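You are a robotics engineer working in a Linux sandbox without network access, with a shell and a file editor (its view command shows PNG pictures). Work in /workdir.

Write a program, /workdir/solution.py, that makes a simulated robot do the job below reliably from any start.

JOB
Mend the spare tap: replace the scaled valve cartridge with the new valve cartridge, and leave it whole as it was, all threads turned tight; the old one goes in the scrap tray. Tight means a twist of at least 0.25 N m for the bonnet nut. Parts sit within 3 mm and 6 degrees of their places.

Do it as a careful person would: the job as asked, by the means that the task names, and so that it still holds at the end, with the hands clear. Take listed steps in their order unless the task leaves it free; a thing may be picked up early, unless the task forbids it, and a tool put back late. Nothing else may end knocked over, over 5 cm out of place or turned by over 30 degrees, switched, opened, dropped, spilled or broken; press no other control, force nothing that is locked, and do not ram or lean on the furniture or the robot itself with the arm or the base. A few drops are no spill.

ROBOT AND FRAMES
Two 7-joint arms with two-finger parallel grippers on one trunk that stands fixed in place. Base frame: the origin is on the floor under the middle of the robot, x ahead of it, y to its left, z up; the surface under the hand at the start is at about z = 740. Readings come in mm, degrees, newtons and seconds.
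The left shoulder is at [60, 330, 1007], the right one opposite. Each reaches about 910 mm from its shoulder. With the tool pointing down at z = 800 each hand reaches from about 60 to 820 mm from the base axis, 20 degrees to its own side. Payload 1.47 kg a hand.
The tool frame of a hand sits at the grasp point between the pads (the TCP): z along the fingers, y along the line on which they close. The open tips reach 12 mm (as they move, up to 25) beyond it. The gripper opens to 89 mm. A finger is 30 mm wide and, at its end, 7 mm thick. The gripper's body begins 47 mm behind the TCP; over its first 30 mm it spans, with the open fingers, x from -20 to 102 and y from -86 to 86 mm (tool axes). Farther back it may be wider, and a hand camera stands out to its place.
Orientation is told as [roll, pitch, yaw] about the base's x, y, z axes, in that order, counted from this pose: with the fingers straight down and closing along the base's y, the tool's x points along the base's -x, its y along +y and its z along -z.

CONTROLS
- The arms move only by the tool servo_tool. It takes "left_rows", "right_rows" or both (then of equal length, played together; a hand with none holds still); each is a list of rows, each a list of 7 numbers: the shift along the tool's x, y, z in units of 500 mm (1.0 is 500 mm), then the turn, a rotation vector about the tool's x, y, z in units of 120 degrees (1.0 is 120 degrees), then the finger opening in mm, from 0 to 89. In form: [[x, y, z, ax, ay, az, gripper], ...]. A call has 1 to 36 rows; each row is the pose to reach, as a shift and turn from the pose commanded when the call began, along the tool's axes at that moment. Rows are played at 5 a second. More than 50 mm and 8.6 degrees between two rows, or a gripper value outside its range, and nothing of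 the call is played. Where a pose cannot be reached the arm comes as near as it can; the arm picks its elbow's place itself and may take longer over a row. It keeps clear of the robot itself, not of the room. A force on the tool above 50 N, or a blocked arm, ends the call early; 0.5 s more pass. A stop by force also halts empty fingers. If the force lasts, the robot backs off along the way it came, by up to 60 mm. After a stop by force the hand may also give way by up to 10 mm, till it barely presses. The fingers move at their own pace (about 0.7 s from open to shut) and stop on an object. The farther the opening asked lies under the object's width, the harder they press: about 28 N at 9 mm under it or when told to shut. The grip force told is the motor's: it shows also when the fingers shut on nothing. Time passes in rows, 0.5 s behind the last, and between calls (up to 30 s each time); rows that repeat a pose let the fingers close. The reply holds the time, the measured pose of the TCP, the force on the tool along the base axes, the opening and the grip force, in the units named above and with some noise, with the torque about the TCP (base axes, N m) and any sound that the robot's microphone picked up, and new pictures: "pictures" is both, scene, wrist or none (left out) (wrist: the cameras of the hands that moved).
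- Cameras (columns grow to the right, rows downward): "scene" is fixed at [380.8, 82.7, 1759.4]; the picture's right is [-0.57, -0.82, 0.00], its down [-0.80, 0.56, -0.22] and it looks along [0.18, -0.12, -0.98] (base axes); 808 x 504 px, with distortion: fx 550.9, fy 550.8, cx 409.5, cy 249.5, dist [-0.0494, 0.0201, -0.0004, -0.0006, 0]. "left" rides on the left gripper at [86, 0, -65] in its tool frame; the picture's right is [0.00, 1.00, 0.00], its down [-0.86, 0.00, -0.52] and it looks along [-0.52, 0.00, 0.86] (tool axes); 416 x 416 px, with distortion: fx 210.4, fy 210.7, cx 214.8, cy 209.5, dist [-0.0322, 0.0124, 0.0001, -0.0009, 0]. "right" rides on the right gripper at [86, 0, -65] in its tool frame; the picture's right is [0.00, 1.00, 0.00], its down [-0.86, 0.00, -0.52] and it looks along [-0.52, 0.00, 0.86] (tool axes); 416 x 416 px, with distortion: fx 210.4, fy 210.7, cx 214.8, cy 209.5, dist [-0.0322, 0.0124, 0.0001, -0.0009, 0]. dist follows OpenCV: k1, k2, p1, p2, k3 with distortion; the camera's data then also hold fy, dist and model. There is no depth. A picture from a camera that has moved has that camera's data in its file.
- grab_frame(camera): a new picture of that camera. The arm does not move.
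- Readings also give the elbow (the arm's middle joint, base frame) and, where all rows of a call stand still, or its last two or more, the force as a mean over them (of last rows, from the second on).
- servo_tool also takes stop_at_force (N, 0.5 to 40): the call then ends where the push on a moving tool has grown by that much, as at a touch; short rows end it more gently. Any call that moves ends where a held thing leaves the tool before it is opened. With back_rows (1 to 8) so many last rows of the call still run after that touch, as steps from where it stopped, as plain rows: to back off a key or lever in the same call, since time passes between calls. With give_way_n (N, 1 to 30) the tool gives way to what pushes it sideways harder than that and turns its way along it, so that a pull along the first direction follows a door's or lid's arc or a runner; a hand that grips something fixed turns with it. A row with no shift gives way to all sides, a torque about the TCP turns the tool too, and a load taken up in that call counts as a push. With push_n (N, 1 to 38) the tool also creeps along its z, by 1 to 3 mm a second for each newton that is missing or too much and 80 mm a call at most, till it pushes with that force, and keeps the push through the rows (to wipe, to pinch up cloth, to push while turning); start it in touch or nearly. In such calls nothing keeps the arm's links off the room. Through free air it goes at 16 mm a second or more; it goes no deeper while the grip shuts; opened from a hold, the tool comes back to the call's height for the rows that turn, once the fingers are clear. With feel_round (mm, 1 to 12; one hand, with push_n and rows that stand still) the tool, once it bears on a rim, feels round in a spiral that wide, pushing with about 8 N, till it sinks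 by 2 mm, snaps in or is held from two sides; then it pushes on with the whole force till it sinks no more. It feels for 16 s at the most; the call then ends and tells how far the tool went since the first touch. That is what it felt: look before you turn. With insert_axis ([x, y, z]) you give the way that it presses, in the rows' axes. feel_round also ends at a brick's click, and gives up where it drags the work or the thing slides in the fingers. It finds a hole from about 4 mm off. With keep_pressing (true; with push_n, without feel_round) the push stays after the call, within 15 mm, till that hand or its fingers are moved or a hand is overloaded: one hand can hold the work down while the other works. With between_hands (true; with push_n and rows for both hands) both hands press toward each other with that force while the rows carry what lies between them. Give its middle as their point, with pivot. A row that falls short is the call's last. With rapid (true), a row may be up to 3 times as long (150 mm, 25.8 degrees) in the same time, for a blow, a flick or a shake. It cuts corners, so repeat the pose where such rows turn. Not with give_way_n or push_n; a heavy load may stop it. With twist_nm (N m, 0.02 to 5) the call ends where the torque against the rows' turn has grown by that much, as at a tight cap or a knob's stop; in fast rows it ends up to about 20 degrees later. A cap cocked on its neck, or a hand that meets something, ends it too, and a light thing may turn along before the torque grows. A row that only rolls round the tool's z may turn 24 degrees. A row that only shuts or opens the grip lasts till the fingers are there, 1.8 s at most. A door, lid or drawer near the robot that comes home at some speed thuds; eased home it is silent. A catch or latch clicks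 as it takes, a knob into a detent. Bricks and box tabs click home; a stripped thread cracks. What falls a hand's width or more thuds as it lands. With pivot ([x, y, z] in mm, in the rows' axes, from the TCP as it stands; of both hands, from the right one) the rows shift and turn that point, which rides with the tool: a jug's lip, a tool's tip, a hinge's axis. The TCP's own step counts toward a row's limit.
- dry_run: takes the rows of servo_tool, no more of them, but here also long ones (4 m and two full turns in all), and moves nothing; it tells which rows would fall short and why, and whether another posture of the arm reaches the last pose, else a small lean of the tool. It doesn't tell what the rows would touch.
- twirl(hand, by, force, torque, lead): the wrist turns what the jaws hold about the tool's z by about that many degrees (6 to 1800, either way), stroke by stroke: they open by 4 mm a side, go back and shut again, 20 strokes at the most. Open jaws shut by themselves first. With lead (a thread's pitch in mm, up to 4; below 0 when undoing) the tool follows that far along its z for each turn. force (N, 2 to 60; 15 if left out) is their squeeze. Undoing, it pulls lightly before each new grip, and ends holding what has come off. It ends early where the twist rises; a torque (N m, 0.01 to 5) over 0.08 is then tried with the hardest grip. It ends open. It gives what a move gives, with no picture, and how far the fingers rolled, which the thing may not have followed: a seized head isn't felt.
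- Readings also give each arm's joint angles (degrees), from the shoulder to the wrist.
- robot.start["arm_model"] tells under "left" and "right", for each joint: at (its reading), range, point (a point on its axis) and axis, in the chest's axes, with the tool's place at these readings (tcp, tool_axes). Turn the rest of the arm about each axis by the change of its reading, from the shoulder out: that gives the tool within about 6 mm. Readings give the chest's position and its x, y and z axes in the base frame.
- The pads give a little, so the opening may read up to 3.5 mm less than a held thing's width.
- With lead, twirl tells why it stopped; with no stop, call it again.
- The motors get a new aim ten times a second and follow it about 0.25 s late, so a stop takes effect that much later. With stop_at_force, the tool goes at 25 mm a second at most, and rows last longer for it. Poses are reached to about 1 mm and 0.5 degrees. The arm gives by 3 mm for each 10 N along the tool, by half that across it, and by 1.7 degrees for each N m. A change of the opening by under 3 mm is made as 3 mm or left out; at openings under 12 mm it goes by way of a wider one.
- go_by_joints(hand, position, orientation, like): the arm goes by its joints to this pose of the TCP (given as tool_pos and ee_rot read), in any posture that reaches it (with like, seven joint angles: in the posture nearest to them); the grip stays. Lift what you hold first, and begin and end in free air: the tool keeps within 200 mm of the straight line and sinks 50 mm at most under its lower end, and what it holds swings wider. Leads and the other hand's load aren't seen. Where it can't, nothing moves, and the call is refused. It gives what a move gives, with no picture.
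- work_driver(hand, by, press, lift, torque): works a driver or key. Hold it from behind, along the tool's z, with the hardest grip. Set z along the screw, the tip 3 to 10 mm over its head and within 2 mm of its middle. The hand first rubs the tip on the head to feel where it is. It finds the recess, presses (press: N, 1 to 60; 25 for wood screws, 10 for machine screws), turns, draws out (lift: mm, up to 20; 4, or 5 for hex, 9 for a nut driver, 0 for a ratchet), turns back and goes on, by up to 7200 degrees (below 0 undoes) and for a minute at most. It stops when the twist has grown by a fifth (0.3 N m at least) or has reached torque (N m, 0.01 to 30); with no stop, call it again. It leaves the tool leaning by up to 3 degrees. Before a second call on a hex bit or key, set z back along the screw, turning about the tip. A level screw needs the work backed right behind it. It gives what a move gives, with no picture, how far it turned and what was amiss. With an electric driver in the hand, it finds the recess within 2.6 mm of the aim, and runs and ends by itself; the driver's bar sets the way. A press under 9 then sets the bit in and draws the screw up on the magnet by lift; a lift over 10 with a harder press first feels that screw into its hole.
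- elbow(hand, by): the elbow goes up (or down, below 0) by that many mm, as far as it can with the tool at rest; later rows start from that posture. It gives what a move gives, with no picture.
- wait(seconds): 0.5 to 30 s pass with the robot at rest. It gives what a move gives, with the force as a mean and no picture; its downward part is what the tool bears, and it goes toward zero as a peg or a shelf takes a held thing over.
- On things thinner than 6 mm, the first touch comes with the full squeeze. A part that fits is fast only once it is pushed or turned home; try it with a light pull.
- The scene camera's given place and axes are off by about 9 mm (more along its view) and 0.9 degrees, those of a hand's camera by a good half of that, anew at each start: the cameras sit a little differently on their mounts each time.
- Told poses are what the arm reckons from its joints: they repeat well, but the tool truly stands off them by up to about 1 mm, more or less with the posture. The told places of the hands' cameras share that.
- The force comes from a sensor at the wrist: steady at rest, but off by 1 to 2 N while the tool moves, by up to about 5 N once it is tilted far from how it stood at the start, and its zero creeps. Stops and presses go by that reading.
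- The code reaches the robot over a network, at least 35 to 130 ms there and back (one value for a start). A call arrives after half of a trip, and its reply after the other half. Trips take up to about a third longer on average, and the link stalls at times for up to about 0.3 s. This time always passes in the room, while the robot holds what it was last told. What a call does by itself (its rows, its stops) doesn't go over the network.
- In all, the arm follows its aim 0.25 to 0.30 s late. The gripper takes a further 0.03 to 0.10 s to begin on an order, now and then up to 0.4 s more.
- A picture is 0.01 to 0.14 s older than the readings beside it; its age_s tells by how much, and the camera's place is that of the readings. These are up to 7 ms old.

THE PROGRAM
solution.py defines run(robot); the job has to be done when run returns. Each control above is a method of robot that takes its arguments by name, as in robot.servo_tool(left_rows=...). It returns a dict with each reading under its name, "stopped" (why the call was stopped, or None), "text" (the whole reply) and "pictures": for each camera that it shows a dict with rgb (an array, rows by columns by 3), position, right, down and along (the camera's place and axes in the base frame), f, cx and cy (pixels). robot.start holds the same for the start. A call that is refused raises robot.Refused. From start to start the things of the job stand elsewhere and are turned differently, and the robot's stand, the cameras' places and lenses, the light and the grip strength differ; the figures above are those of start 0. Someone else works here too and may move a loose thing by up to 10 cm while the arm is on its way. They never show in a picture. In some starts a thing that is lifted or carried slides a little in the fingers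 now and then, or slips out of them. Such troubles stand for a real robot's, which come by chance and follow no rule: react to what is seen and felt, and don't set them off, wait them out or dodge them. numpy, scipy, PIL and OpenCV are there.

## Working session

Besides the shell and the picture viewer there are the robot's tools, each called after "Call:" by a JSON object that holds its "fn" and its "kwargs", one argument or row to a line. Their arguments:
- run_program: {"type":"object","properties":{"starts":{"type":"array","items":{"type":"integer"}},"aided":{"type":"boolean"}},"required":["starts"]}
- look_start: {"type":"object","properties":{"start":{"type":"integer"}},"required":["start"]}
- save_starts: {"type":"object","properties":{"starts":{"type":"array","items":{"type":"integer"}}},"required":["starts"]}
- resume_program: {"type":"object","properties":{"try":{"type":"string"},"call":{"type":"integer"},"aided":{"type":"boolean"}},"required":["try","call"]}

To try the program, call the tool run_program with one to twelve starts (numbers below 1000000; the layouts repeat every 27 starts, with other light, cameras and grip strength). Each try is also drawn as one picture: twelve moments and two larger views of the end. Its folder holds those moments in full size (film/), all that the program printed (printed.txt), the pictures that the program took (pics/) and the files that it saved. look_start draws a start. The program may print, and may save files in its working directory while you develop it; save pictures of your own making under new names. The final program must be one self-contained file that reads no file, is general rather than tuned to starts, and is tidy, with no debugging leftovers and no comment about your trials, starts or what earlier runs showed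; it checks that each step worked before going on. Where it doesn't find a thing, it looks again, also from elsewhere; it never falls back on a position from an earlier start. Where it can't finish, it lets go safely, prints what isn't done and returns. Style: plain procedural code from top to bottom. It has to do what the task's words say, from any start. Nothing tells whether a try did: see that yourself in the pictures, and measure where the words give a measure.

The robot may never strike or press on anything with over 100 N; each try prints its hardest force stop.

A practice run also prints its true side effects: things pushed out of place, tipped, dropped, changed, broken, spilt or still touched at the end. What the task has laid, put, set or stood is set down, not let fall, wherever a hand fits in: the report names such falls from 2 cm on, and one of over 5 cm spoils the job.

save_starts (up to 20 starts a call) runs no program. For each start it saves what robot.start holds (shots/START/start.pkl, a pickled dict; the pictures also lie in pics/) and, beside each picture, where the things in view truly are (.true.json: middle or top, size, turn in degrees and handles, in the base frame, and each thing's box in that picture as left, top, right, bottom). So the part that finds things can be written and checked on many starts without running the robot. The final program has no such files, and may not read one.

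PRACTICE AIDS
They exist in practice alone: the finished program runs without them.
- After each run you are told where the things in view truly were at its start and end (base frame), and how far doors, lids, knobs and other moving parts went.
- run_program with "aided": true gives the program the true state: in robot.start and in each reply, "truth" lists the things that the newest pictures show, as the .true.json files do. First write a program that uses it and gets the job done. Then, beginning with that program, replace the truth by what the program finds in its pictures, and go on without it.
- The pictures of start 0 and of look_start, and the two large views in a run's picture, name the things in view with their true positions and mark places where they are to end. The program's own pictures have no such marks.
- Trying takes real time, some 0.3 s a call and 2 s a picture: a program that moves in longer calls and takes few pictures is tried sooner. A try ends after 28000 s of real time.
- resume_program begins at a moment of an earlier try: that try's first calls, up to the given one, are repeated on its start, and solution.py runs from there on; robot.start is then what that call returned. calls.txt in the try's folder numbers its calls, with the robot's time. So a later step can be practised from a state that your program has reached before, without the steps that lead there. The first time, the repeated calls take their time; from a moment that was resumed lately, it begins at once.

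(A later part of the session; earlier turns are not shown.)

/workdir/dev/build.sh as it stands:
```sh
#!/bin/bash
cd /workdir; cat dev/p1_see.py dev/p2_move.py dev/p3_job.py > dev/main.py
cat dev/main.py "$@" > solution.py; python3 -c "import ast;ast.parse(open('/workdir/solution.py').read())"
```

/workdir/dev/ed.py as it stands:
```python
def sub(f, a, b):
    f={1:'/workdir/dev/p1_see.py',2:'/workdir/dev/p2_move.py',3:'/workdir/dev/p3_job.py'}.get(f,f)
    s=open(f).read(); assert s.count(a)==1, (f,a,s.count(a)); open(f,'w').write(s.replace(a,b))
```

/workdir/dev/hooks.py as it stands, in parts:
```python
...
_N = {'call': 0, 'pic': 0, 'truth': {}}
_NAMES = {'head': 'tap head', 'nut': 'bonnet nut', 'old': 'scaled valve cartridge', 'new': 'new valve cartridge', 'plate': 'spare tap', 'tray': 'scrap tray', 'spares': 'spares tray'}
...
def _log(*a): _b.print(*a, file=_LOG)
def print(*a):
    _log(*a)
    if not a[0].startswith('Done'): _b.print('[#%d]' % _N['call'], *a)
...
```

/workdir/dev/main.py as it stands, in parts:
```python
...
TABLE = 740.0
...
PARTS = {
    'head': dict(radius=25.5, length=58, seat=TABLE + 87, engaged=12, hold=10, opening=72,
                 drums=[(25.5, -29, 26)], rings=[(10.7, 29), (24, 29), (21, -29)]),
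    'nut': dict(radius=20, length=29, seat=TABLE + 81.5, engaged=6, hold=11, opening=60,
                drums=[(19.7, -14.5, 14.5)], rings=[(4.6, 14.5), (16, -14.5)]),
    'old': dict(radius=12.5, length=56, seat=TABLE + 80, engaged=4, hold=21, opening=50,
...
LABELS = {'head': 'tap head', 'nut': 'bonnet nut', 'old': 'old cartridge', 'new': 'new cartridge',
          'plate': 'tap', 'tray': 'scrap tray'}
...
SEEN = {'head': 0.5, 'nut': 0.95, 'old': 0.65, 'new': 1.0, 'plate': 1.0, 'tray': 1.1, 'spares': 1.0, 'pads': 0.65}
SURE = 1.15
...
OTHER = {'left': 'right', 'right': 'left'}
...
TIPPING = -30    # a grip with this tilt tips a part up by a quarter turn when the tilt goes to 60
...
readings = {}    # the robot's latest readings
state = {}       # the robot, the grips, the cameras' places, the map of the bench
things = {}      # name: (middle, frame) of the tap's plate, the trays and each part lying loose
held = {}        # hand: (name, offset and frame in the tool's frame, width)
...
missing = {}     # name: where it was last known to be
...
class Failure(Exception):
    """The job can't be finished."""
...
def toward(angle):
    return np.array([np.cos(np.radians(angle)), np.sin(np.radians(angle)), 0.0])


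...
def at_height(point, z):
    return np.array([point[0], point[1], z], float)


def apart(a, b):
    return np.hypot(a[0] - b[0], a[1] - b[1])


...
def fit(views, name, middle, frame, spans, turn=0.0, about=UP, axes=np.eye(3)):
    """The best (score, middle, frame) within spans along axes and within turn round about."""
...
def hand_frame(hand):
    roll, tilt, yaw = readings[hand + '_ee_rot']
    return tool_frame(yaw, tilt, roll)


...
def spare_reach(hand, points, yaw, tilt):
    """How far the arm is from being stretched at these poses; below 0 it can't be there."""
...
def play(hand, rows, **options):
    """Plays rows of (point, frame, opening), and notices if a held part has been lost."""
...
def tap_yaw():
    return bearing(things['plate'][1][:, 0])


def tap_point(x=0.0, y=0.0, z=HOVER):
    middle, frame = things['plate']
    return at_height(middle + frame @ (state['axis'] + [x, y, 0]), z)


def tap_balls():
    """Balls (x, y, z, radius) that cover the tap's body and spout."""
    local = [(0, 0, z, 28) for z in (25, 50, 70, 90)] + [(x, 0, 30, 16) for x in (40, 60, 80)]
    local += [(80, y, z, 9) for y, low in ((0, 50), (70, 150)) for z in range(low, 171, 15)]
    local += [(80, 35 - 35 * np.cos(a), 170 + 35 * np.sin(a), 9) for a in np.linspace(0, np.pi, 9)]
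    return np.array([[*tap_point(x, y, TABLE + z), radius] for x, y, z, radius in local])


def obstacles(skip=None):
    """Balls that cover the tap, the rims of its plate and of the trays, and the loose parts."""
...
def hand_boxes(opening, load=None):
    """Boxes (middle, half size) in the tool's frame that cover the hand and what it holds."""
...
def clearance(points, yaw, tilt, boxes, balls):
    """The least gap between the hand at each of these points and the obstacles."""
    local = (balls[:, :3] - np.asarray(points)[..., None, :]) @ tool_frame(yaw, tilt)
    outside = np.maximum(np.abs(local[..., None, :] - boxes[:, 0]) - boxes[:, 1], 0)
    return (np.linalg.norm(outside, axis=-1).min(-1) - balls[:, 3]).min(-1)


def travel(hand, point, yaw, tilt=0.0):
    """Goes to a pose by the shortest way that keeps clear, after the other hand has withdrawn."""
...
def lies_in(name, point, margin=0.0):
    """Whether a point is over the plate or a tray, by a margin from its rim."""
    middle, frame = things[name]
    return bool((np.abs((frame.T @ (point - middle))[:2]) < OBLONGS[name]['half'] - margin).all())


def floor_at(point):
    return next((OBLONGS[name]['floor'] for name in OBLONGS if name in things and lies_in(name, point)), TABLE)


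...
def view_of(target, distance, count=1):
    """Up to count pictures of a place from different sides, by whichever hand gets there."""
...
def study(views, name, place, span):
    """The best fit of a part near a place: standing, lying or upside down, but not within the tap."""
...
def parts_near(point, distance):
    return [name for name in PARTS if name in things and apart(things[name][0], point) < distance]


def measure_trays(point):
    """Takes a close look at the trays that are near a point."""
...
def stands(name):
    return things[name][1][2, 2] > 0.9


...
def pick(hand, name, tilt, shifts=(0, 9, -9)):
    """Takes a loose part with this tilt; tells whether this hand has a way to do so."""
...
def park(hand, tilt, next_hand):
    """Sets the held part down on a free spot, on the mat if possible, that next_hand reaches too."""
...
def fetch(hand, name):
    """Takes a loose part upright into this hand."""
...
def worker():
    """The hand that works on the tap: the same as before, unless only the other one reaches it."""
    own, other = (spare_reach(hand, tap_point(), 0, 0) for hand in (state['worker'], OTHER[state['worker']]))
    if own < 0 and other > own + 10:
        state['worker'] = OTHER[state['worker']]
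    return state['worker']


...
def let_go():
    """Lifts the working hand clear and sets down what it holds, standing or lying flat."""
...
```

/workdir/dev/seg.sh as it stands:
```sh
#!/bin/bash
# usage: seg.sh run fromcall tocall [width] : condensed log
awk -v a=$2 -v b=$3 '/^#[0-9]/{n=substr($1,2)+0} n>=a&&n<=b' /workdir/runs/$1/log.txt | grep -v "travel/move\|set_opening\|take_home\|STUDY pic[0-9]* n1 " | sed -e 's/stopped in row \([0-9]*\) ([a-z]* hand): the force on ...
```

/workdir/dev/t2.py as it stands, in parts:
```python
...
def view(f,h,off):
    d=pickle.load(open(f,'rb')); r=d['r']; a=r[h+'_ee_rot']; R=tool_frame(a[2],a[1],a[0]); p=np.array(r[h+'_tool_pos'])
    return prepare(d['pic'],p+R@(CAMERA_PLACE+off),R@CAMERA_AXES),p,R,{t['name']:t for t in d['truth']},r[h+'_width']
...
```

View /workdir/view/a.png

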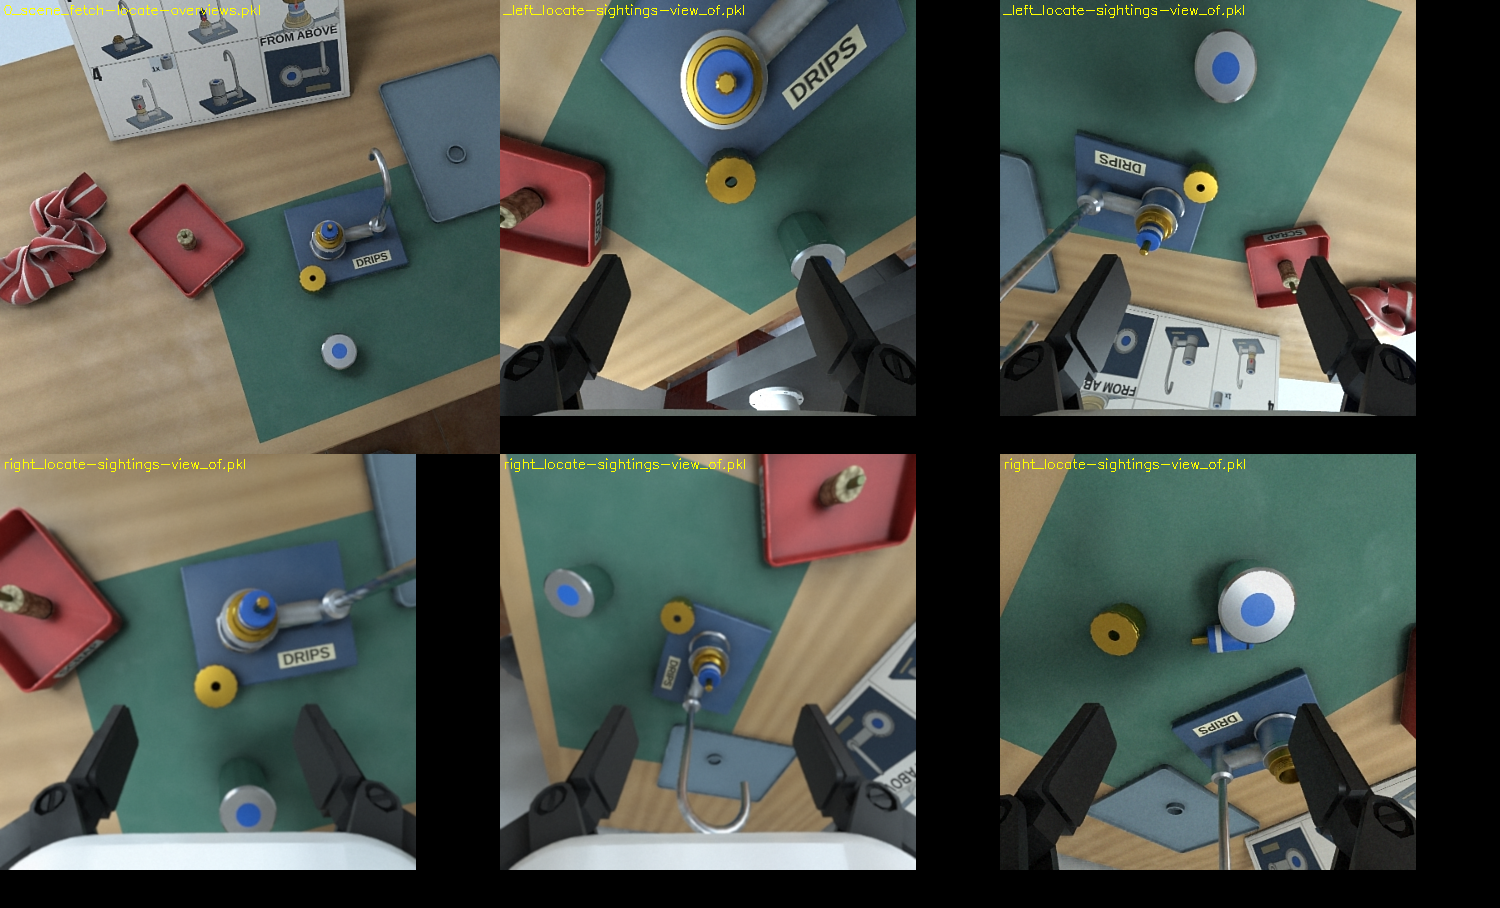

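```bash
cd /workdir; dev/seg.sh 032_start4 600 640 170; grep -n "heard" runs/032_start4/log.txt | cut -c1-60,130-220
```

```text
#600 t1161 r fetch/pick/move 319.9 -2.5 836.5 | 0.0 0.2 -75.1 |F 0.5 0.1 -0.1 |w 53.2 0.1  
#601 t1168 r pick/lower/nudge 319.3 -2.0 766.3 | -0.2 0.1 -75.1 |F 0.2 0.3 -0.2 |w 56.1 0.1  
   FIT pic107 fetch/pick/recheck nut 1.53 [319.5  -0.1 755.5] up 1.0 head 32 err [-1.5  0.9  1.5] tt 0 yaw -51.0
#604 t1171 r fetch/pick/nudge 319.3 -2.3 837.4 | -0.2 0.1 -75.1 |F 0.0 -0.3 -1.1 |w 39.6 27.3  
#606 t1180 r set_down/lower/nudge 321.4 -1.5 766.6 | 0.2 0.0 -45.1 |F 0.2 -0.3 0.6 |w 39.6 27.7  STOP
#607 t1181 r set_down/lower/nudge 321.4 -1.6 766.6 | 0.2 0.0 -45.1 |F 0.2 -0.4 0.1 |w 39.6 27.8  STOP
#609 t1183 r park/set_down/nudge 321.4 -1.4 836.9 | 0.3 0.0 -45.1 |F -0.2 0.0 0.0 |w 53.9 0.2  
   FIT pic108 park/set_down/recheck nut 1.51 [321.   -1.5 755.4] up 1.0 head 65 err [-1.  -0.5  1.4] tt 0 yaw -22.0
   FIT pic108 park/set_down/recheck nut 1.35 [321.3  -1.7 755.4] up -1.0 head -115 err [-0.7 -0.7  1.4] tt 0 yaw -22.0
OK nut visit_tap row 3 -> [60, -196, 14] tilt 180, 143 s
   FIT pic109 fetch/pick/recheck nut 1.53 [321.   -1.4 755.4] up 1.0 head 65 err [-1.  -0.4  1.4] tt 0 yaw -22.0
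   FIT pic109 fetch/pick/recheck nut 1.36 [321.5  -1.6 755.4] up -1.0 head -115 err [-0.5 -0.6  1.4] tt 0 yaw -22.0
#613 t1186 r fetch/pick/move 320.4 -1.3 836.1 | 0.2 -0.2 -75.0 |F 0.1 -0.2 -0.2 |w 53.9 0.1  
#614 t1192 r pick/lower/nudge 321.1 -1.1 767.1 | 0.2 -0.2 -75.0 |F 0.1 -0.1 0.1 |w 53.9 0.0  
   FIT pic110 fetch/pick/recheck nut 1.57 [320.7  -0.4 755.4] up 1.0 head 65 err [-1.3  0.6  1.4] tt 0 yaw -22.0
#617 t1194 r fetch/pick/nudge 320.5 -0.8 837.2 | 0.2 0.2 -75.0 |F 0.3 -0.2 -1.5 |w 39.6 27.6  
   FIT pic111 visit_tap/see_tap/check_hold nut 1.70 [479.5   7.6 917.1] up 1.0 head 69 err [-0.5 -0.4  0.1] tt 0 yaw -22.0
   FIT pic111 put_on/visit_tap/see_tap plate 1.64 [613.1 -30.7 752. ] up 1.0 head -75 axis err [0.1 0.1] yaw err 0.3
#620 t1198 r put_on/visit_tap/move 600.4 0.2 930.1 | -0.1 0.1 -74.6 |F 0.0 0.9 -0.8 |w 39.6 28.0  
   FIT pic112 visit_tap/see_tap/check_hold nut 1.65 [600.3   0.6 917.8] up 1.0 head 63 err [-0.7  0.6  0.8] tt 0 yaw -21.0
   FIT pic112 put_on/visit_tap/see_tap plate 1.71 [612.3 -30.5 752. ] up 1.0 head -75 axis err [-0.6  0.3] yaw err 0.1
#622 t1199 r put_on/lower_onto_tap/move 601.0 -2.3 899.1 | -0.1 -0.2 -75.0 |F 0.3 0.1 -1.4 |w 39.6 27.7  
#623 t1200 r put_on/lower_onto_tap/move 599.9 -1.2 900.7 | 0.0 0.3 -74.5 |F 0.3 -0.3 -1.5 |w 39.6 28.3  
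#624 t1201 r put_on/lower_onto_tap/move 600.9 -1.3 900.1 | -0.1 -0.2 -75.0 |F 0.0 -0.3 -1.6 |w 39.6 28.2  
#625 t1206 r lower_onto_tap/lower/nudge 601.8 -1.6 841.8 | -0.1 -0.1 -75.0 |F 0.6 0.0 0.1 |w 39.6 28.2  STOP
#626 t1208 r lower_onto_tap/lower/nudge 601.3 -1.8 841.7 | -0.1 -0.1 -75.0 |F 0.2 -0.1 0.3 |w 39.6 28.3  STOP
#627 t1214 r put_on/lower_onto_tap/nudge 600.0 -1.2 837.8 | 0.0 -0.6 -75.1 |F 1.1 0.0 0.7 |w 39.6 28.1  the right tool went since the first touch: [-1.8, 0.3, -4.1] | sto
#628 t1216 r lower_onto_tap/lower/nudge 600.0 -1.2 837.8 | 0.0 -0.6 -75.1 |F 0.7 -0.1 0.3 |w 39.6 28.0  STOP
#630 t1218 r put_on/screw_tight/nudge 600.0 -1.2 836.6 | -0.1 -0.6 -75.1 |F 0.2 -0.1 -0.1 |w 51.9 0.0  
#631 t1221 r put_on/screw_tight/stroke 600.1 -1.1 836.8 | -0.3 -0.5 -22.9 |F 0.2 -0.1 -0.1 |w 40.0 27.8  
#632 t1224 r put_on/screw_tight/stroke 600.0 -1.4 836.3 | 0.0 -0.4 -127.0 |F 1.4 0.4 0.4 |w 40.0 27.8  
#633 t1224 r screw_tight/yield_sideways/nudge 599.9 -1.4 836.3 | 0.0 -0.4 -126.9 |F 1.9 0.2 0.2 |w 40.0 27.2  
#634 t1228 r put_on/screw_tight/stroke 600.1 -1.1 837.0 | -0.5 -0.5 -22.7 |F 0.3 -0.2 0.3 |w 38.7 27.6  
#635 t1230 r put_on/screw_tight/stroke 600.0 -1.4 836.6 | -0.1 -0.3 -127.1 |F 0.9 0.0 0.4 |w 38.7 27.5  
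#636 t1232 r screw_tight/yield_sideways/nudge 600.0 -1.4 836.6 | 0.0 -0.3 -127.0 |F 0.8 -0.3 0.3 |w 38.7 27.3  
#637 t1236 r put_on/screw_tight/stroke 600.1 -1.0 836.3 | -0.6 -0.4 -22.9 |F 0.5 -0.2 0.1 |w 40.0 27.8  
#638 t1238 r put_on/screw_tight/stroke 600.0 -1.5 835.8 | -0.1 -0.7 -126.9 |F -2.8 -1.6 0.9 |w 40.0 27.7  
#639 t1239 r screw_tight/yield_sideways/nudge 600.0 -1.5 835.8 | 0.0 -0.6 -126.9 |F 0.3 -0.1 -0.1 |w 40.0 27.9  
#640 t1242 r put_on/screw_tight/stroke 599.9 -1.3 835.8 | -0.4 -0.5 -22.8 |F 0.0 -0.1 0.0 |w 39.2 28.1  
22:#19 t37 r pull/yield_sideways/nudge 602.0 -1.2 846.0 | 0.
176:#167 t290 r visit_tap/move 570.2 1.4 929.9 | -0.1 0.0 -7
242:#218 t395 r visit_tap/move 601.1 -0.9 929.0 | 0.0 0.2 -7
336:#296 t544 r visit_tap/move 571.0 0.7 929.5 | -0.2 0.2 -7
459:#399 t745 r leave_tap/move 509.7 5.3 930.5 | 0.0 0.1 -74
530:#452 t853 r visit_tap/move 571.7 1.5 930.1 | -0.3 0.1 -7
```

```bash
cd /workdir; dev/seg.sh 032_start4 655 700 150 | tail -32; tail -3 runs/032_start4/calls.txt | cut -c1-200; printf 'def run(robot):\n    robot.wait(seconds=1)\n' > solution.py
```

```text
#656 t1280 r put_on/screw_tight/stroke 600.0 -1.4 833.6 | 0.0 -0.5 -126.8 |F 0.7 0.1 0.0 |w 39.6 27.6  
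#657 t1280 r screw_tight/yield_sideways/nudge 600.0 -1.4 833.6 | 0.1 -0.5 -126.7 |F 1.6 0.5 -0.2 |w 39.6 27.8  
#658 t1284 r put_on/screw_tight/stroke 600.3 -1.2 833.8 | -0.5 -0.3 -22.9 |F 0.0 -0.6 1.1 |w 39.6 28.3  
#659 t1289 r put_on/screw_tight/stroke 599.8 -1.5 833.4 | 0.1 -0.3 -126.9 |F 0.5 -0.5 0.0 |w 39.6 27.9  
#660 t1290 r screw_tight/yield_sideways/nudge 599.9 -1.5 833.4 | 0.1 -0.4 -126.9 |F 0.8 0.0 -0.1 |w 39.6 28.0  
#661 t1293 r put_on/screw_tight/stroke 600.5 -1.3 833.4 | -0.6 -0.3 -22.9 |F 0.0 -0.6 0.3 |w 39.6 27.8  
#662 t1296 r put_on/screw_tight/stroke 600.2 -1.7 833.1 | -0.2 -0.4 -62.2 |F -2.1 -1.4 -0.3 |w 39.2 28.1  stopped in row 12 (right hand): the torque g
#663 t1297 r put_on/screw_tight/nudge 600.1 -1.9 833.0 | -0.1 -0.4 -62.9 |F -1.5 -1.4 -0.1 |w 39.2 27.4  
#664 t1298 r put_on/screw_tight/nudge 600.1 -1.9 833.0 | -0.1 -0.3 -64.2 |F -1.0 -0.9 -0.3 |w 39.2 27.3  
#665 t1299 r put_on/screw_tight/nudge 600.1 -1.9 832.9 | -0.1 -0.3 -65.6 |F -1.7 -0.9 1.0 |w 39.2 27.2  
#666 t1300 r put_on/screw_tight/nudge 600.1 -1.8 832.8 | -0.1 -0.3 -67.3 |F 0.8 -0.2 -0.1 |w 39.2 28.5  
#667 t1301 r put_on/screw_tight/nudge 600.0 -1.8 832.8 | 0.0 -0.3 -68.7 |F 1.5 0.2 -0.1 |w 39.2 28.2  
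#668 t1302 r put_on/screw_tight/nudge 600.0 -1.6 832.7 | 0.0 -0.3 -70.1 |F 0.4 0.3 0.4 |w 39.2 28.2  
#669 t1303 r put_on/screw_tight/nudge 599.9 -1.6 832.7 | 0.0 -0.3 -71.7 |F 0.9 0.2 0.3 |w 39.2 27.8  
#670 t1304 r put_on/screw_tight/nudge 599.9 -1.5 832.7 | 0.0 -0.3 -72.9 |F 1.1 0.6 -0.3 |w 39.2 28.1  
#672 t1307 r put_on/leave_tap/nudge 600.6 -1.2 930.6 | -0.3 -0.4 -73.9 |F 0.2 -0.2 -0.1 |w 59.6 0.1  
#673 t1308 r put_on/leave_tap/move 478.5 6.9 929.6 | 0.0 0.2 -74.8 |F 0.2 -0.3 -0.4 |w 59.6 0.0  
Done: screw the bonnet nut on tight.
   FIT pic113 fetch/pick/recheck head 1.51 [411.8  -3.9 769. ] up 1.0 head 0 err [-1.2 -0.9  0. ] tt 0 yaw -74.0
   FIT pic114 fetch/pick/recheck head 1.51 [411.9  -3.6 769. ] up 1.0 head 0 err [-1.1 -0.6  0. ] tt 0 yaw -74.0
#679 t1312 r fetch/pick/move 412.6 -4.1 848.9 | 0.1 0.2 -74.8 |F 0.1 -0.2 -0.2 |w 65.6 0.2  
#680 t1318 r pick/lower/nudge 413.2 -3.5 778.9 | 0.1 0.2 -74.8 |F 0.0 -0.3 -0.2 |w 65.6 0.0  
   FIT pic115 fetch/pick/recheck head 1.56 [412.6  -3.  769. ] up 1.0 head 0 err [-0.4  0.   0. ] tt 0 yaw -74.0
#683 t1321 r fetch/pick/nudge 412.4 -4.1 849.5 | 0.0 0.2 -74.8 |F 0.3 -0.5 -0.5 |w 50.8 27.6  
   FIT pic116 visit_tap/see_tap/check_hold head 1.36 [478.6   8.7 920.2] up 1.0 head 127 err [-0.4 -0.3  0.2] tt 1 yaw -74.0
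   FIT pic116 visit_tap/see_tap plate 1.47 [613.7 -30.7 752. ] up 1.0 head -74 axis err [0.5 0. ] yaw err 0.6
#686 t1324 r visit_tap/move 601.7 -1.2 929.6 | 0.1 0.2 -74.3 |F -0.2 -0.5 -1.0 |w 50.8 27.0  
   FIT pic117 visit_tap/see_tap/check_hold head 1.43 [601.5  -0.5 919.9] up 1.0 head -164 err [-0.5  0.5 -0.1] tt 0 yaw -74.0
   FIT pic117 visit_tap/see_tap plate 1.64 [611.3 -28.9 752. ] up 1.0 head -75 axis err [-1.3  2. ] yaw err -0.4
#688 t1325 r leave_tap/nudge 601.7 -1.5 930.0 | 0.0 0.2 -74.3 |F 0.0 -0.2 -0.6 |w 50.8 27.9  
#689 t1328 r leave_tap/move 508.8 7.5 930.0 | 0.1 -0.2 -75.4 |F 0.1 -0.2 0.0 |w 0.0 22.6  
Setback the tap head slipped out of the fingers
874 1714.1 s servo_tool
875 1716.4 s servo_tool
876 1718.1 s go_by_joints
```

Call:
{"fn": "resume_program", "kwargs": {
  "try": "032_start4",
  "call": 873
}}

```text
start 4: the program ran to its end; ended at 1713 s after 1 calls; force stops 0; side effects: st nut was dropped, not set down; picture: runs/034_start4/film.png
truly, at the start (base frame, mm): spare tap middle [615.0, -29.0, 845.0], turned -75.0 degrees; new valve cartridge middle [594.0, -271.0, 772.0], turned 77.0 degrees; tap head middle [601.0, -2.0, 827.0], turned -75.0 degrees; scrap top [689.0, 193.0, 744.0], turned -114.0 degrees; spares tray middle [616.0, -307.0, 746.0], turned -103.0 degrees
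truly, at the end (base frame, mm): spare tap middle [615.0, -29.0, 845.0], turned -75.0 degrees; new valve cartridge middle [601.0, -2.0, 820.0], turned -159.0 degrees; bonnet nut middle [601.0, -2.0, 822.0], turned -30.0 degrees; tap head middle [347.0, -96.0, 766.0], turned -42.0 degrees; scaled valve cartridge middle [686.0, 186.0, 772.0], turned -162.0 degrees; scrap top [689.0, 193.0, 744.0], turned -114.0 degrees; scrap tray middle [689.0, 193.0, 755.0], turned -114.0 degrees; red tea towel middle [636.0, 426.0, 762.0], its own corners [[676.0, 408.0, 741.0], [731.0, 338.0, 784.0], [576.0, 401.0, 741.0], [636.0, 543.0, 741.0]], 21% lying open; tap leaflet middle [897.0, -58.0, 873.0], turned -90.0 degrees; spares tray middle [616.0, -307.0, 746.0], turned -103.0 degrees
```

```bash
cd /workdir; cat solution.py; dev/seg.sh 032_start4 395 610 135 | grep -v "FIT\|STUDY\|lower/nudge" | grep -n "Setback\|OK\|heard\|park/set_down\|visit_tap/move\|leave_tap/move" | cut -c1-130
```

```text
def run(robot):
    robot.wait(seconds=1)
1:#396 t742 r visit_tap/move 602.4 -1.6 929.3 | 0.2 0.0 -74.3 |F 0.1 -0.2 -0.7 |w 38.7 27.8  
3:#399 t745 r leave_tap/move 509.7 5.3 930.5 | 0.0 0.1 -74.8 |F 0.6 -0.1 -0.2 |w 0.0 21.0  heard: thud
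4:Setback the bonnet nut slipped out of the fingers
7:#428 t811 r park/set_down/nudge 490.7 137.6 838.6 | -0.2 29.9 -160.0 |F 1.0 0.0 0.3 |w 53.2 0.1  
10:#442 t838 r park/set_down/nudge 500.5 138.8 835.8 | -0.1 0.0 -74.5 |F 0.7 -0.4 -0.1 |w 54.3 0.1  
11:OK nut leave_tap row 1 -> [-24, -48, 30] tilt 0, 115 s
14:#452 t853 r visit_tap/move 571.7 1.5 930.1 | -0.3 0.1 -74.3 |F 0.5 -0.2 0.4 |w 0.0 21.9  heard: thud
15:Setback the bonnet nut slipped out of the fingers
18:#478 t911 r park/set_down/nudge 479.8 140.5 835.4 | 0.2 0.3 -155.7 |F 0.6 0.1 0.4 |w 44.9 0.1  
21:#492 t944 r park/set_down/nudge 473.5 146.4 841.6 | -0.7 59.8 138.6 |F 1.1 -0.4 0.7 |w 53.2 0.0  
22:Setback: the bonnet nut stands the other way up.
26:#510 t983 r park/set_down/nudge 467.7 149.5 837.9 | -0.3 60.0 138.9 |F 0.8 -0.4 0.8 |w 53.2 0.0  
29:#523 t1011 r park/set_down/nudge 471.9 147.0 835.4 | 0.2 59.9 139.3 |F 1.0 -0.1 0.8 |w 53.2 0.1  
32:#537 t1040 r park/set_down/nudge 481.0 141.0 836.3 | -0.1 -0.2 -74.7 |F -0.1 -0.2 0.1 |w 54.3 0.1  
33:OK nut visit_tap row 1 -> [4, -87, 19] tilt 90, 202 s
36:#547 t1055 r visit_tap/move 601.7 -0.6 929.7 | -0.1 0.2 -74.6 |F 0.3 -0.1 -0.1 |w 0.0 21.3  
37:Setback the bonnet nut slipped out of the fingers
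39:#550 t1058 r let_go/leave_tap/move 480.4 7.8 929.0 | 0.2 0.1 -75.0 |F -0.1 0.5 0.4 |w 20.0 0.1  
40:#553 t1061 r extract/visit_tap/move 601.8 -0.5 930.8 | -0.2 -0.3 -74.6 |F 0.0 0.3 0.2 |w 60.1 0.0  
42:Setback: the bonnet nut is not on the tap.
44:#560 t1074 r let_go/leave_tap/move 478.4 7.0 929.5 | 0.2 0.0 -74.9 |F 0.1 0.5 0.2 |w 60.1 0.2  
47:#581 t1124 r park/set_down/nudge 369.2 -129.3 838.6 | -0.2 59.9 138.7 |F 0.7 0.0 0.4 |w 53.2 0.0  
50:#594 t1152 r park/set_down/nudge 315.1 10.4 836.0 | 0.1 59.8 114.2 |F 0.2 -0.1 0.0 |w 53.2 0.1  
53:#609 t1183 r park/set_down/nudge 321.4 -1.4 836.9 | 0.3 0.0 -45.1 |F -0.2 0.0 0.0 |w 53.9 0.2  
54:OK nut visit_tap row 3 -> [60, -196, 14] tilt 180, 143 s
```

Call:
{"fn": "resume_program", "kwargs": {
  "try": "032_start4",
  "call": 610
}}

```text
start 4: the program ran to its end; ended at 1185 s after 1 calls; force stops 0; side effects: st nut was dropped, not set down; picture: runs/035_start4/film.png
truly, at the start (base frame, mm): spare tap middle [615.0, -29.0, 845.0], turned -75.0 degrees; new valve cartridge middle [594.0, -271.0, 772.0], turned 77.0 degrees; tap head middle [601.0, -2.0, 827.0], turned -75.0 degrees; scrap top [689.0, 193.0, 744.0], turned -114.0 degrees; spares tray middle [616.0, -307.0, 746.0], turned -103.0 degrees
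truly, at the end (base frame, mm): spare tap middle [615.0, -29.0, 845.0], turned -75.0 degrees; new valve cartridge middle [601.0, -2.0, 820.0], turned -158.0 degrees; bonnet nut middle [322.0, -1.0, 754.0], turned -22.0 degrees; tap head middle [413.0, -3.0, 769.0], turned -74.0 degrees; scaled valve cartridge middle [686.0, 186.0, 772.0], turned -162.0 degrees; scrap top [689.0, 193.0, 744.0], turned -114.0 degrees; red tea towel middle [636.0, 426.0, 762.0], its own corners [[676.0, 408.0, 741.0], [731.0, 338.0, 784.0], [576.0, 401.0, 741.0], [636.0, 543.0, 741.0]], 21% lying open; scrap tray middle [689.0, 193.0, 755.0], turned -114.0 degrees; spares tray middle [616.0, -307.0, 746.0], turned -103.0 degrees
```

Call:
{"fn": "resume_program", "kwargs": {
  "try": "032_start4",
  "call": 443
}}

```text
start 4: the program ran to its end; ended at 840 s after 1 calls; force stops 0; side effects: none; picture: runs/036_start4/film.png
truly, at the start (base frame, mm): spare tap middle [615.0, -29.0, 845.0], turned -75.0 degrees; new valve cartridge middle [594.0, -271.0, 772.0], turned 77.0 degrees; tap head middle [601.0, -2.0, 827.0], turned -75.0 degrees; scrap top [689.0, 193.0, 744.0], turned -114.0 degrees; spares tray middle [616.0, -307.0, 746.0], turned -103.0 degrees
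truly, at the end (base frame, mm): spare tap middle [615.0, -29.0, 845.0], turned -75.0 degrees; new valve cartridge middle [601.0, -2.0, 820.0], turned -157.0 degrees; bonnet nut middle [501.0, 141.0, 754.0], turned -58.0 degrees; tap head middle [437.0, 0.0, 769.0], turned -78.0 degrees; scaled valve cartridge middle [686.0, 186.0, 772.0], turned -162.0 degrees; scrap top [689.0, 193.0, 744.0], turned -114.0 degrees; scrap tray middle [689.0, 193.0, 755.0], turned -114.0 degrees; red tea towel middle [636.0, 426.0, 762.0], its own corners [[676.0, 408.0, 741.0], [731.0, 338.0, 784.0], [576.0, 401.0, 741.0], [636.0, 543.0, 741.0]], 21% lying open; tap leaflet middle [897.0, -58.0, 873.0], turned -90.0 degrees
```

Call:
{"fn": "resume_program", "kwargs": {
  "try": "032_start4",
  "call": 538
}}

```text
start 4: the program ran to its end; ended at 1042 s after 1 calls; force stops 0; side effects: none; picture: runs/037_start4/film.png
truly, at the start (base frame, mm): spare tap middle [615.0, -29.0, 845.0], turned -75.0 degrees; new valve cartridge middle [594.0, -271.0, 772.0], turned 77.0 degrees; tap head middle [601.0, -2.0, 827.0], turned -75.0 degrees; scrap top [689.0, 193.0, 744.0], turned -114.0 degrees; spares tray middle [616.0, -307.0, 746.0], turned -103.0 degrees
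truly, at the end (base frame, mm): spare tap middle [615.0, -29.0, 845.0], turned -75.0 degrees; new valve cartridge middle [601.0, -2.0, 820.0], turned -157.0 degrees; bonnet nut middle [408.0, 172.0, 760.0], turned -81.0 degrees; tap head middle [413.0, -3.0, 769.0], turned -74.0 degrees; scaled valve cartridge middle [686.0, 186.0, 772.0], turned -162.0 degrees; scrap top [689.0, 193.0, 744.0], turned -114.0 degrees; scrap tray middle [689.0, 193.0, 755.0], turned -114.0 degrees; red tea towel middle [636.0, 426.0, 762.0], its own corners [[676.0, 408.0, 741.0], [731.0, 338.0, 784.0], [576.0, 401.0, 741.0], [636.0, 543.0, 741.0]], 21% lying open
```

Call:
{"fn": "resume_program", "kwargs": {
  "try": "032_start4",
  "call": 560
}}

```text
start 4: the program ran to its end; ended at 1076 s after 1 calls; force stops 0; side effects: none; picture: runs/038_start4/film.png
truly, at the start (base frame, mm): spare tap middle [615.0, -29.0, 845.0], turned -75.0 degrees; new valve cartridge middle [594.0, -271.0, 772.0], turned 77.0 degrees; tap head middle [601.0, -2.0, 827.0], turned -75.0 degrees; scrap top [689.0, 193.0, 744.0], turned -114.0 degrees; spares tray middle [616.0, -307.0, 746.0], turned -103.0 degrees
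truly, at the end (base frame, mm): spare tap middle [615.0, -29.0, 845.0], turned -75.0 degrees; new valve cartridge middle [601.0, -2.0, 820.0], turned -157.0 degrees; bonnet nut middle [408.0, 172.0, 760.0], turned -81.0 degrees; tap head middle [413.0, -3.0, 769.0], turned -74.0 degrees; scaled valve cartridge middle [686.0, 186.0, 772.0], turned -162.0 degrees; scrap top [689.0, 193.0, 744.0], turned -114.0 degrees; scrap tray middle [689.0, 193.0, 755.0], turned -114.0 degrees; red tea towel middle [636.0, 426.0, 762.0], its own corners [[676.0, 408.0, 741.0], [731.0, 338.0, 784.0], [576.0, 401.0, 741.0], [636.0, 543.0, 741.0]], 21% lying open; spares tray middle [616.0, -307.0, 746.0], turned -103.0 degrees; tap leaflet middle [897.0, -58.0, 873.0], turned -90.0 degrees
```

```bash
cd /workdir; dev/seg.sh 032_start4 570 600 150
```

```text
   FIT pic102 bwr/pick/recheck nut 1.44 [ 426.2 -110.   754.5] up -1.0 head 0 err [-0.8 -0.   0.5] tt 180 yaw 76.0
#573 t1099 r bwr/pick/move 426.4 -118.9 839.9 | 0.2 -30.3 90.8 |F 0.1 0.6 -0.3 |w 54.8 0.0  
#574 t1105 r pick/lower/nudge 426.5 -119.0 769.7 | 0.2 -30.3 90.9 |F 0.3 0.6 -0.1 |w 54.8 0.0  
#576 t1108 r bwr/pick/nudge 426.3 -119.4 840.5 | 0.4 -30.1 91.1 |F -0.1 0.0 -1.5 |w 38.7 28.0  
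#578 t1120 r set_down/lower/nudge 369.0 -130.0 768.6 | -0.8 60.1 138.1 |F 0.3 0.0 0.3 |w 38.7 28.2  STOP
#579 t1121 r set_down/lower/nudge 368.7 -130.1 768.4 | -0.7 60.1 138.1 |F 0.3 -0.3 0.1 |w 38.7 27.9  STOP
#581 t1124 r park/set_down/nudge 369.2 -129.3 838.6 | -0.2 59.9 138.7 |F 0.7 0.0 0.4 |w 53.2 0.0  
   FIT pic103 park/set_down/recheck nut 1.46 [ 380.8 -139.6  760.1] up 0.0 head -41 err [-0.2  0.4  1.1] tt 90 yaw 49.0
   FIT pic104 bwr/pick/recheck nut 1.39 [ 380.4 -140.6  760.1] up 0.0 head -38 err [-0.6 -0.6  1.1] tt 90 yaw 49.0
#586 t1130 r bwr/pick/move 383.8 -144.5 839.0 | -0.2 -30.1 139.0 |F -0.1 -0.2 0.0 |w 53.2 0.0  
#587 t1136 r pick/lower/nudge 384.6 -144.6 771.1 | -0.2 -30.1 139.0 |F -0.2 -0.3 -0.3 |w 53.2 0.0  
#589 t1138 r bwr/pick/nudge 384.5 -144.6 841.0 | -0.2 -30.1 139.0 |F -0.1 0.0 -1.2 |w 38.5 28.3  
#591 t1149 r set_down/lower/nudge 315.2 10.5 765.2 | 0.1 59.8 114.2 |F 0.4 -0.5 0.6 |w 38.5 27.5  STOP
#592 t1150 r set_down/lower/nudge 315.1 10.5 765.2 | 0.1 59.8 114.2 |F 0.6 -0.5 0.7 |w 38.5 28.3  STOP
#594 t1152 r park/set_down/nudge 315.1 10.4 836.0 | 0.1 59.8 114.2 |F 0.2 -0.1 0.0 |w 53.2 0.1  
   FIT pic105 park/set_down/recheck nut 1.88 [320.2  -0.9 755.5] up 1.0 head 32 err [-0.8  0.1  1.5] tt 0 yaw -51.0
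   FIT pic106 fetch/pick/recheck nut 1.50 [319.7  -1.5 755.5] up 1.0 head 32 err [-1.3 -0.5  1.5] tt 0 yaw -51.0
   FIT pic106 fetch/pick/recheck nut 1.35 [320.3  -1.  755.5] up -1.0 head -148 err [-0.7 -0.   1.5] tt 0 yaw -51.0
#600 t1161 r fetch/pick/move 319.9 -2.5 836.5 | 0.0 0.2 -75.1 |F 0.5 0.1 -0.1 |w 53.2 0.1  
```

```bash
cd /workdir; dev/build.sh; python3 - <<'E'
import re,glob
# for every set-down: height at release and the true height of the part in the picture taken right after
n=0;worst=[]
for f in sorted(glob.glob('runs/03[012]*/log.txt')):
    L=open(f).read().split('\n')
    for i,l in enumerate(L):
        if 'set_down/set_opening' in l:
            prev=L[i-1]; touched='stopped' in prev
            z=float(l.split('|')[0].split()[-1]); n+=1
            if not touched or z>805 or '032_start4' in f and 'nut' in L[i+2]: worst.append((f[5:-8],l.split()[0],z,touched,L[i+2].strip()[:120]))
print(n,'set-downs'); [print(*w) for w in worst]
E
```

```text
185 set-downs
032_start4 #101 770.3 True FIT pic9 park/set_down/recheck nut 1.52 [481.1 118.8 754.6] up 1.0 head -138 err [-0.9 -0.2  0.6] truth tilt 0 yaw -60.0
032_start4 #427 768.5 True FIT pic72 park/set_down/recheck nut 1.85 [501.8 141.3 754.6] up 1.0 head -21 err [-2.2  0.3  0.6] truth tilt 0 yaw -55.0
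032_start4 #441 765.5 True FIT pic75 park/set_down/recheck nut 1.52 [500.4 140.  754.7] up 1.0 head -11 err [-0.6 -1.   0.7] truth tilt 0 yaw -58.0
032_start4 #477 766.1 True FIT pic83 park/set_down/recheck nut 1.60 [480.4 140.  760. ] up -0.0 head 114 err [-0.6  1.   1. ] truth tilt 90 yaw -15
032_start4 #491 771.1 True FIT pic85 park/set_down/recheck nut 1.78 [482.  139.6 755. ] up 1.0 head 45 err [-1.   0.6  1. ] truth tilt 180 yaw 124.
032_start4 #509 767.1 True FIT pic88 park/set_down/recheck nut 1.31 [479.6 141.1 760.2] up -0.0 head -38 err [-0.4  1.1  0.2] truth tilt 90 yaw 49.
032_start4 #522 765.0 True FIT pic90 park/set_down/recheck nut 1.87 [481.1 140.4 755.3] up 1.0 head -107 err [0.1 0.4 1.3] truth tilt 0 yaw 124.0
032_start4 #536 766.1 True FIT pic93 park/set_down/recheck nut 1.49 [481.5 140.5 755.4] up 1.0 head -105 err [-0.5 -0.5  1.4] truth tilt 0 yaw 123.
032_start4 #580 768.5 True FIT pic103 park/set_down/recheck nut 1.46 [ 380.8 -139.6  760.1] up 0.0 head -41 err [-0.2  0.4  1.1] truth tilt 90 yaw 
032_start4 #593 765.2 True FIT pic105 park/set_down/recheck nut 1.88 [320.2  -0.9 755.5] up 1.0 head 32 err [-0.8  0.1  1.5] truth tilt 0 yaw -51.0
032_start4 #608 766.6 True FIT pic108 park/set_down/recheck nut 1.51 [321.   -1.5 755.4] up 1.0 head 65 err [-1.  -0.5  1.4] truth tilt 0 yaw -22.0
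```

```bash
cd /workdir/dev; cp p1_see.py /tmp/p1.bak; cp p2_move.py /tmp/p2.bak; cp p3_job.py /tmp/p3.bak; python3 - <<'E'
from ed import sub
sub(1, "top=TABLE + 12, floor=TABLE + 12),", "top=TABLE + 12, floor=TABLE + 16),")
sub(1, "SURE = 1.15\n", "SURE = {'head': 0.75, 'nut': 1.15, 'old': 1.15, 'new': 1.15}\n")

sub(2, """    part, floor, tap = PARTS[name], floor_at(place), tap_balls()
""", """    part, tap = PARTS[name], tap_balls()
    floors = {floor_at(place + 15 * toward(angle)) for angle in range(0, 360, 45)}
""")
sub(2, """    fits = [fit(views, name, at_height(place, floor + z), frame, [span, span, 0], turn) for z, frame, turn in ways]
""", """    fits = [fit(views, name, at_height(place, floor + z), frame, [span, span, 0], turn)
            for floor in floors for z, frame, turn in ways]
""")
sub(2, """def parts_near(point, distance):
    return [name for name in PARTS if name in things and apart(things[name][0], point) < distance]
""", """def parts_near(point, distance):
    \"\"\"The loose parts within a distance of a point, the nearest first.\"\"\"
    gaps = {name: apart(things[name][0], point) for name in PARTS if name in things}
    return [name for name in sorted(gaps, key=gaps.get) if gaps[name] < distance]
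""")
sub(2, """    doubts = [0.4 * len(parts_near(place, 35)) + apart(place, missing[name]) / 2000 - score
              for score, place, _ in guesses]
    found = []
    for index in np.argsort(doubts)[:5 if view['fixed'] else 2]:
        place = guesses[index][1]
        views = view_of(place, 200, 2) if all(apart(place, each) > 30 for each in tried) else []
        if not views:
            continue
        tried.append(place)
        score, middle, _ = study(views, name, place, 45)
        least = SEEN[name] if any(apart(middle, each) < 35 for each in changed) else 1.0
        if score > (SURE if parts_near(middle, 30) else least):
            found.append((score, middle, views))
        if score > SURE:
            break
    return found
""", """    doubts = [0.4 * len(parts_near(place, 20)) + 0.15 * lies_in('plate', place) + apart(place, missing[name]) / 2000
              - score for score, place, _ in guesses]
    found, limit = [], len(tried) + (6 if view['fixed'] else 2)
    for index in np.argsort(doubts):
        place = guesses[index][1]
        views = view_of(place, 200, 2) if all(apart(place, each) > 30 for each in tried) else []
        if not views:
            continue
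        tried.append(place)
        score, middle, _ = study(views, name, place, 45)
        plain = any(apart(middle, each) < 35 for each in changed) and not parts_near(middle, 30)
        if score > (SEEN[name] + 0.12 * lies_in('plate', middle) if plain else SURE[name]):
            found.append((score, middle, views))
        if score > SURE[name] or len(tried) == limit:
            break
    return found
""")
sub(2, """    \"\"\"Finds a part that has been moved or has fallen, and how it lies.\"\"\"
""", """    \"\"\"Finds a part that has been moved or has fallen, how it lies, and the parts that it may have pushed.\"\"\"
""")
sub(2, """    for other in parts_near(place, PARTS[name]['radius'] + 12):
        missing[other] = things.pop(other)[0]
    measure_trays(place)
""", """    for other in parts_near(place, 90):
        score, middle, frame = fit(views, other, *things[other], [45, 45, 0])
        if score > SURE[other]:
            things[other] = middle, frame
        if apart(things[other][0], place) < PARTS[name]['radius'] + 12:
            missing[other] = things.pop(other)[0]
    measure_trays(place)
""")

sub(3, """    plain = (from_hand / 2 + 4 * np.maximum(60 - on_mat, 0) + 4 * np.maximum(80 - on_bare, 0)
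             + 3 * np.maximum((90 if upright else 130) - room, 0) + 2 * np.maximum(430 - np.minimum(*from_shoulders), 0))
""", """    lacks = (60 - on_mat, 80 - on_bare, (90 if upright else 130) - room, 430 - np.minimum(*from_shoulders))
    plain = from_hand / 2 + np.array([4, 4, 3, 2]) @ np.maximum(lacks, 0)
""")
sub(3, """    \"\"\"Moves a loose part to a roomy spot of next_hand's, tipping it toward upright if needed and possible.\"\"\"
    tilts = [TIPPING] * (name != 'old' and not stands(name)) + [0, 30, 45, -25, 60]
    for tilt, hand in itertools.product(tilts, (next_hand, OTHER[next_hand])):
        place = at_height(things[name][0], TABLE)
        if not pick(hand, name, tilt):
            continue
        if tilt == TIPPING:
            return park(hand, 60, next_hand)
        state['taken'].append(place)
        return park(hand, tilt, next_hand)
    raise Failure(f'no hand can take the {LABELS[name]} where it lies')
""", """    \"\"\"Moves a loose part, or else a neighbour that hems it in, to a roomy spot of next_hand's.

    A part that doesn't stand is tipped toward upright on the way, if it can be.
    \"\"\"
    for each in [name] + [other for other in parts_near(things[name][0], 130) if other not in (name, 'old')]:
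        tilts = [TIPPING] * (each != 'old' and not stands(each)) + [0, 30, 45, -25, 60]
        for tilt, hand in itertools.product(tilts, (next_hand, OTHER[next_hand])):
            place = at_height(things[each][0], TABLE)
            if not pick(hand, each, tilt):
                continue
            if tilt == TIPPING:
                return park(hand, 60, next_hand)
            state['taken'].append(place)
            return park(hand, tilt, next_hand)
    raise Failure(f'no hand can take the {LABELS[name]} where it lies')
""")
E
cd ..; dev/build.sh; awk 'length>120' dev/main.py; cat dev/t6.py | head -60
```

```text
import glob,sys,time,re,collections; sys.path.insert(0,'dev')
from rv import *
from truth import truth
rng=np.random.default_rng(0); UP=M.UP
C=collections.Counter(); bad=[]
gp0=M.grip_point
def gp(name,yaw,tilt,shift):
    p=gp0(name,yaw,abs(tilt),shift); return p
for n in range(260):
    s=n%27; T=truth(s); t=T['spare tap']; R=M.turned(UP,t['yaw'])
    A=M.at_height(t['centre'],752)+R@[-30.3,-6.3,0]
    M.things.clear(); M.things['plate']=(A+R@M.PLATE_MIDDLE,R); M.state.update(axis=-M.PLATE_MIDDLE,missed=[])
    sc=T.get('scrap tray') or T['scrap']; M.things['tray']=(M.at_height(sc.get('centre',sc.get('top')),770),M.turned(UP,sc['yaw']))
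    name=rng.choice(['head','nut','new']); P=M.PARTS[name]
    while True:
        p=A+R@[rng.uniform(-90,150),rng.uniform(-100,110),0]
        lying=rng.random()<(0.9 if name=='new' else .5)
        F=M.turned(UP,rng.uniform(0,360))@M.turned([0,1,0],90) if lying else np.eye(3)
        p=M.at_height(p,M.floor_at(p)+(P['radius'] if lying else P['length']/2))
        B=M.obstacles(); L=(B[:,:3]-p)@F
        d=np.hypot(np.maximum(np.hypot(L[:,0],L[:,1])-P['radius'],0),np.maximum(abs(L[:,2])-P['length']/2,0))-B[:,3]
        if d.min()>-0.1: break
    M.things[name]=(p,F); M.grip_point=gp
    got=None
    for tilt in (0,30,45,-30.01,-45,60,-60):
        for hand in ('right','left'):
            import types
            if tilt<0:
                # ordinary grip with a backward lean
                ok=False
                for yaw in (np.arange(0,360,15) if not lying else M.bearing(F[:,2])+np.array([0,90,180,270])):
                    for sh in (0,9,-9):
                        way=gp(name,yaw,tilt,sh)+np.outer([0,15,35,65],UP)
                        if M.clearance(way,yaw,tilt,M.hand_boxes(M.grip_width(name,F,yaw)+15),M.obstacles(name)).min()>0 and M.spare_reach(hand,way,yaw,tilt).min()>0 and 25<M.wrist_turn(hand,p,yaw)<335: ok=True
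            else: ok=M.choose_grip(hand,name,tilt,(0,9,-9))
            if ok and got is None: got=tilt
        if got is not None: break
    on=M.lies_in('plate',p)
    C[on,got]+=1
    if got is None: bad.append((name,'L' if lying else 'S',tuple(np.round((R.T@(p-A))[:2]).astype(int).tolist())))
print(sorted(C.items(),key=str)); print([(str(a),b,c) for a,b,c in bad])
```

```bash
cd /workdir; cat > dev/hooks_crowd.py <<'E'

# ---- development: falls right beside other parts or onto the plate, and recoveries
_rng = np.random.default_rng()
_ARM = {}
def _fall(name):
    hand = worker(); fetch(hand, name)
    others = [o for o in ('head', 'nut') if o in things]
    for _ in range(200):
        if others and _rng.random() < 0.75:
            o = others[_rng.integers(len(others))]
            p = things[o][0] + toward(_rng.uniform(0, 360)) * _rng.uniform(25, 50); z = TABLE + _rng.uniform(120, 150); what = 'by ' + o
        else:
            p = tap_point(_rng.uniform(-50, 70), _rng.uniform(-65, -40)); z = TABLE + _rng.uniform(135, 160); what = 'plate'
        p = at_height(p, z)
        if spare_reach(hand, p, tap_yaw(), 0) > 5 and clearance(p, tap_yaw(), 0, hand_boxes(60, held[hand]), obstacles()) > 8: break
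    travel(hand, p, tap_yaw()); w = held[hand][3]; F = hand_frame(hand)
    _ARM['text'] = '%s %s' % (name, what)
    play(hand, [(p, F, w + 5)] * 3 + [(p, F, 0)])
def _mend(name):
    hand = worker()
    fetch(hand, name); park(hand, 0, hand)
_persist0 = persist
_locate0 = locate
def _locate(name):
    try: _locate0(name)
    finally:
        T = _N['truth']; t = T.get(_NAMES[name]); m, F = things['plate']
        if t and 'text' in _ARM and '->' not in _ARM['text']:
            near = min([apart(t['centre'], T[_NAMES[o]]['centre']) for o in ('head', 'nut') if o != name and _NAMES[o] in T] + [999])
            _ARM['text'] += ' -> %s tilt %s neighbour %.0f' % (np.round(F.T @ (t['centre'] - tap_point(z=TABLE))).astype(int).tolist(), t['tilt'], near)
locate = _locate
def _persist(step, name):
    if step is put_on:
        for _ in range({'new': 3, 'nut': 3, 'head': 1}[name]):
            t0 = readings['clock']
            try:
                try: _fall(name)
                except Setback as e:
                    _log('Setback', e); let_go()
                _persist0(_mend, name)
                print('OK %s, %.0f s' % (_ARM.pop('text', ''), readings['clock'] - t0))
            except Failure as e:
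                print('LOST %s: %s' % (_ARM.pop('text', ''), e)); raise
    return _persist0(step, name)
persist = _persist
E
dev/build.sh dev/hooks.py dev/hooks_crowd.py
```

```text
(no output)
```

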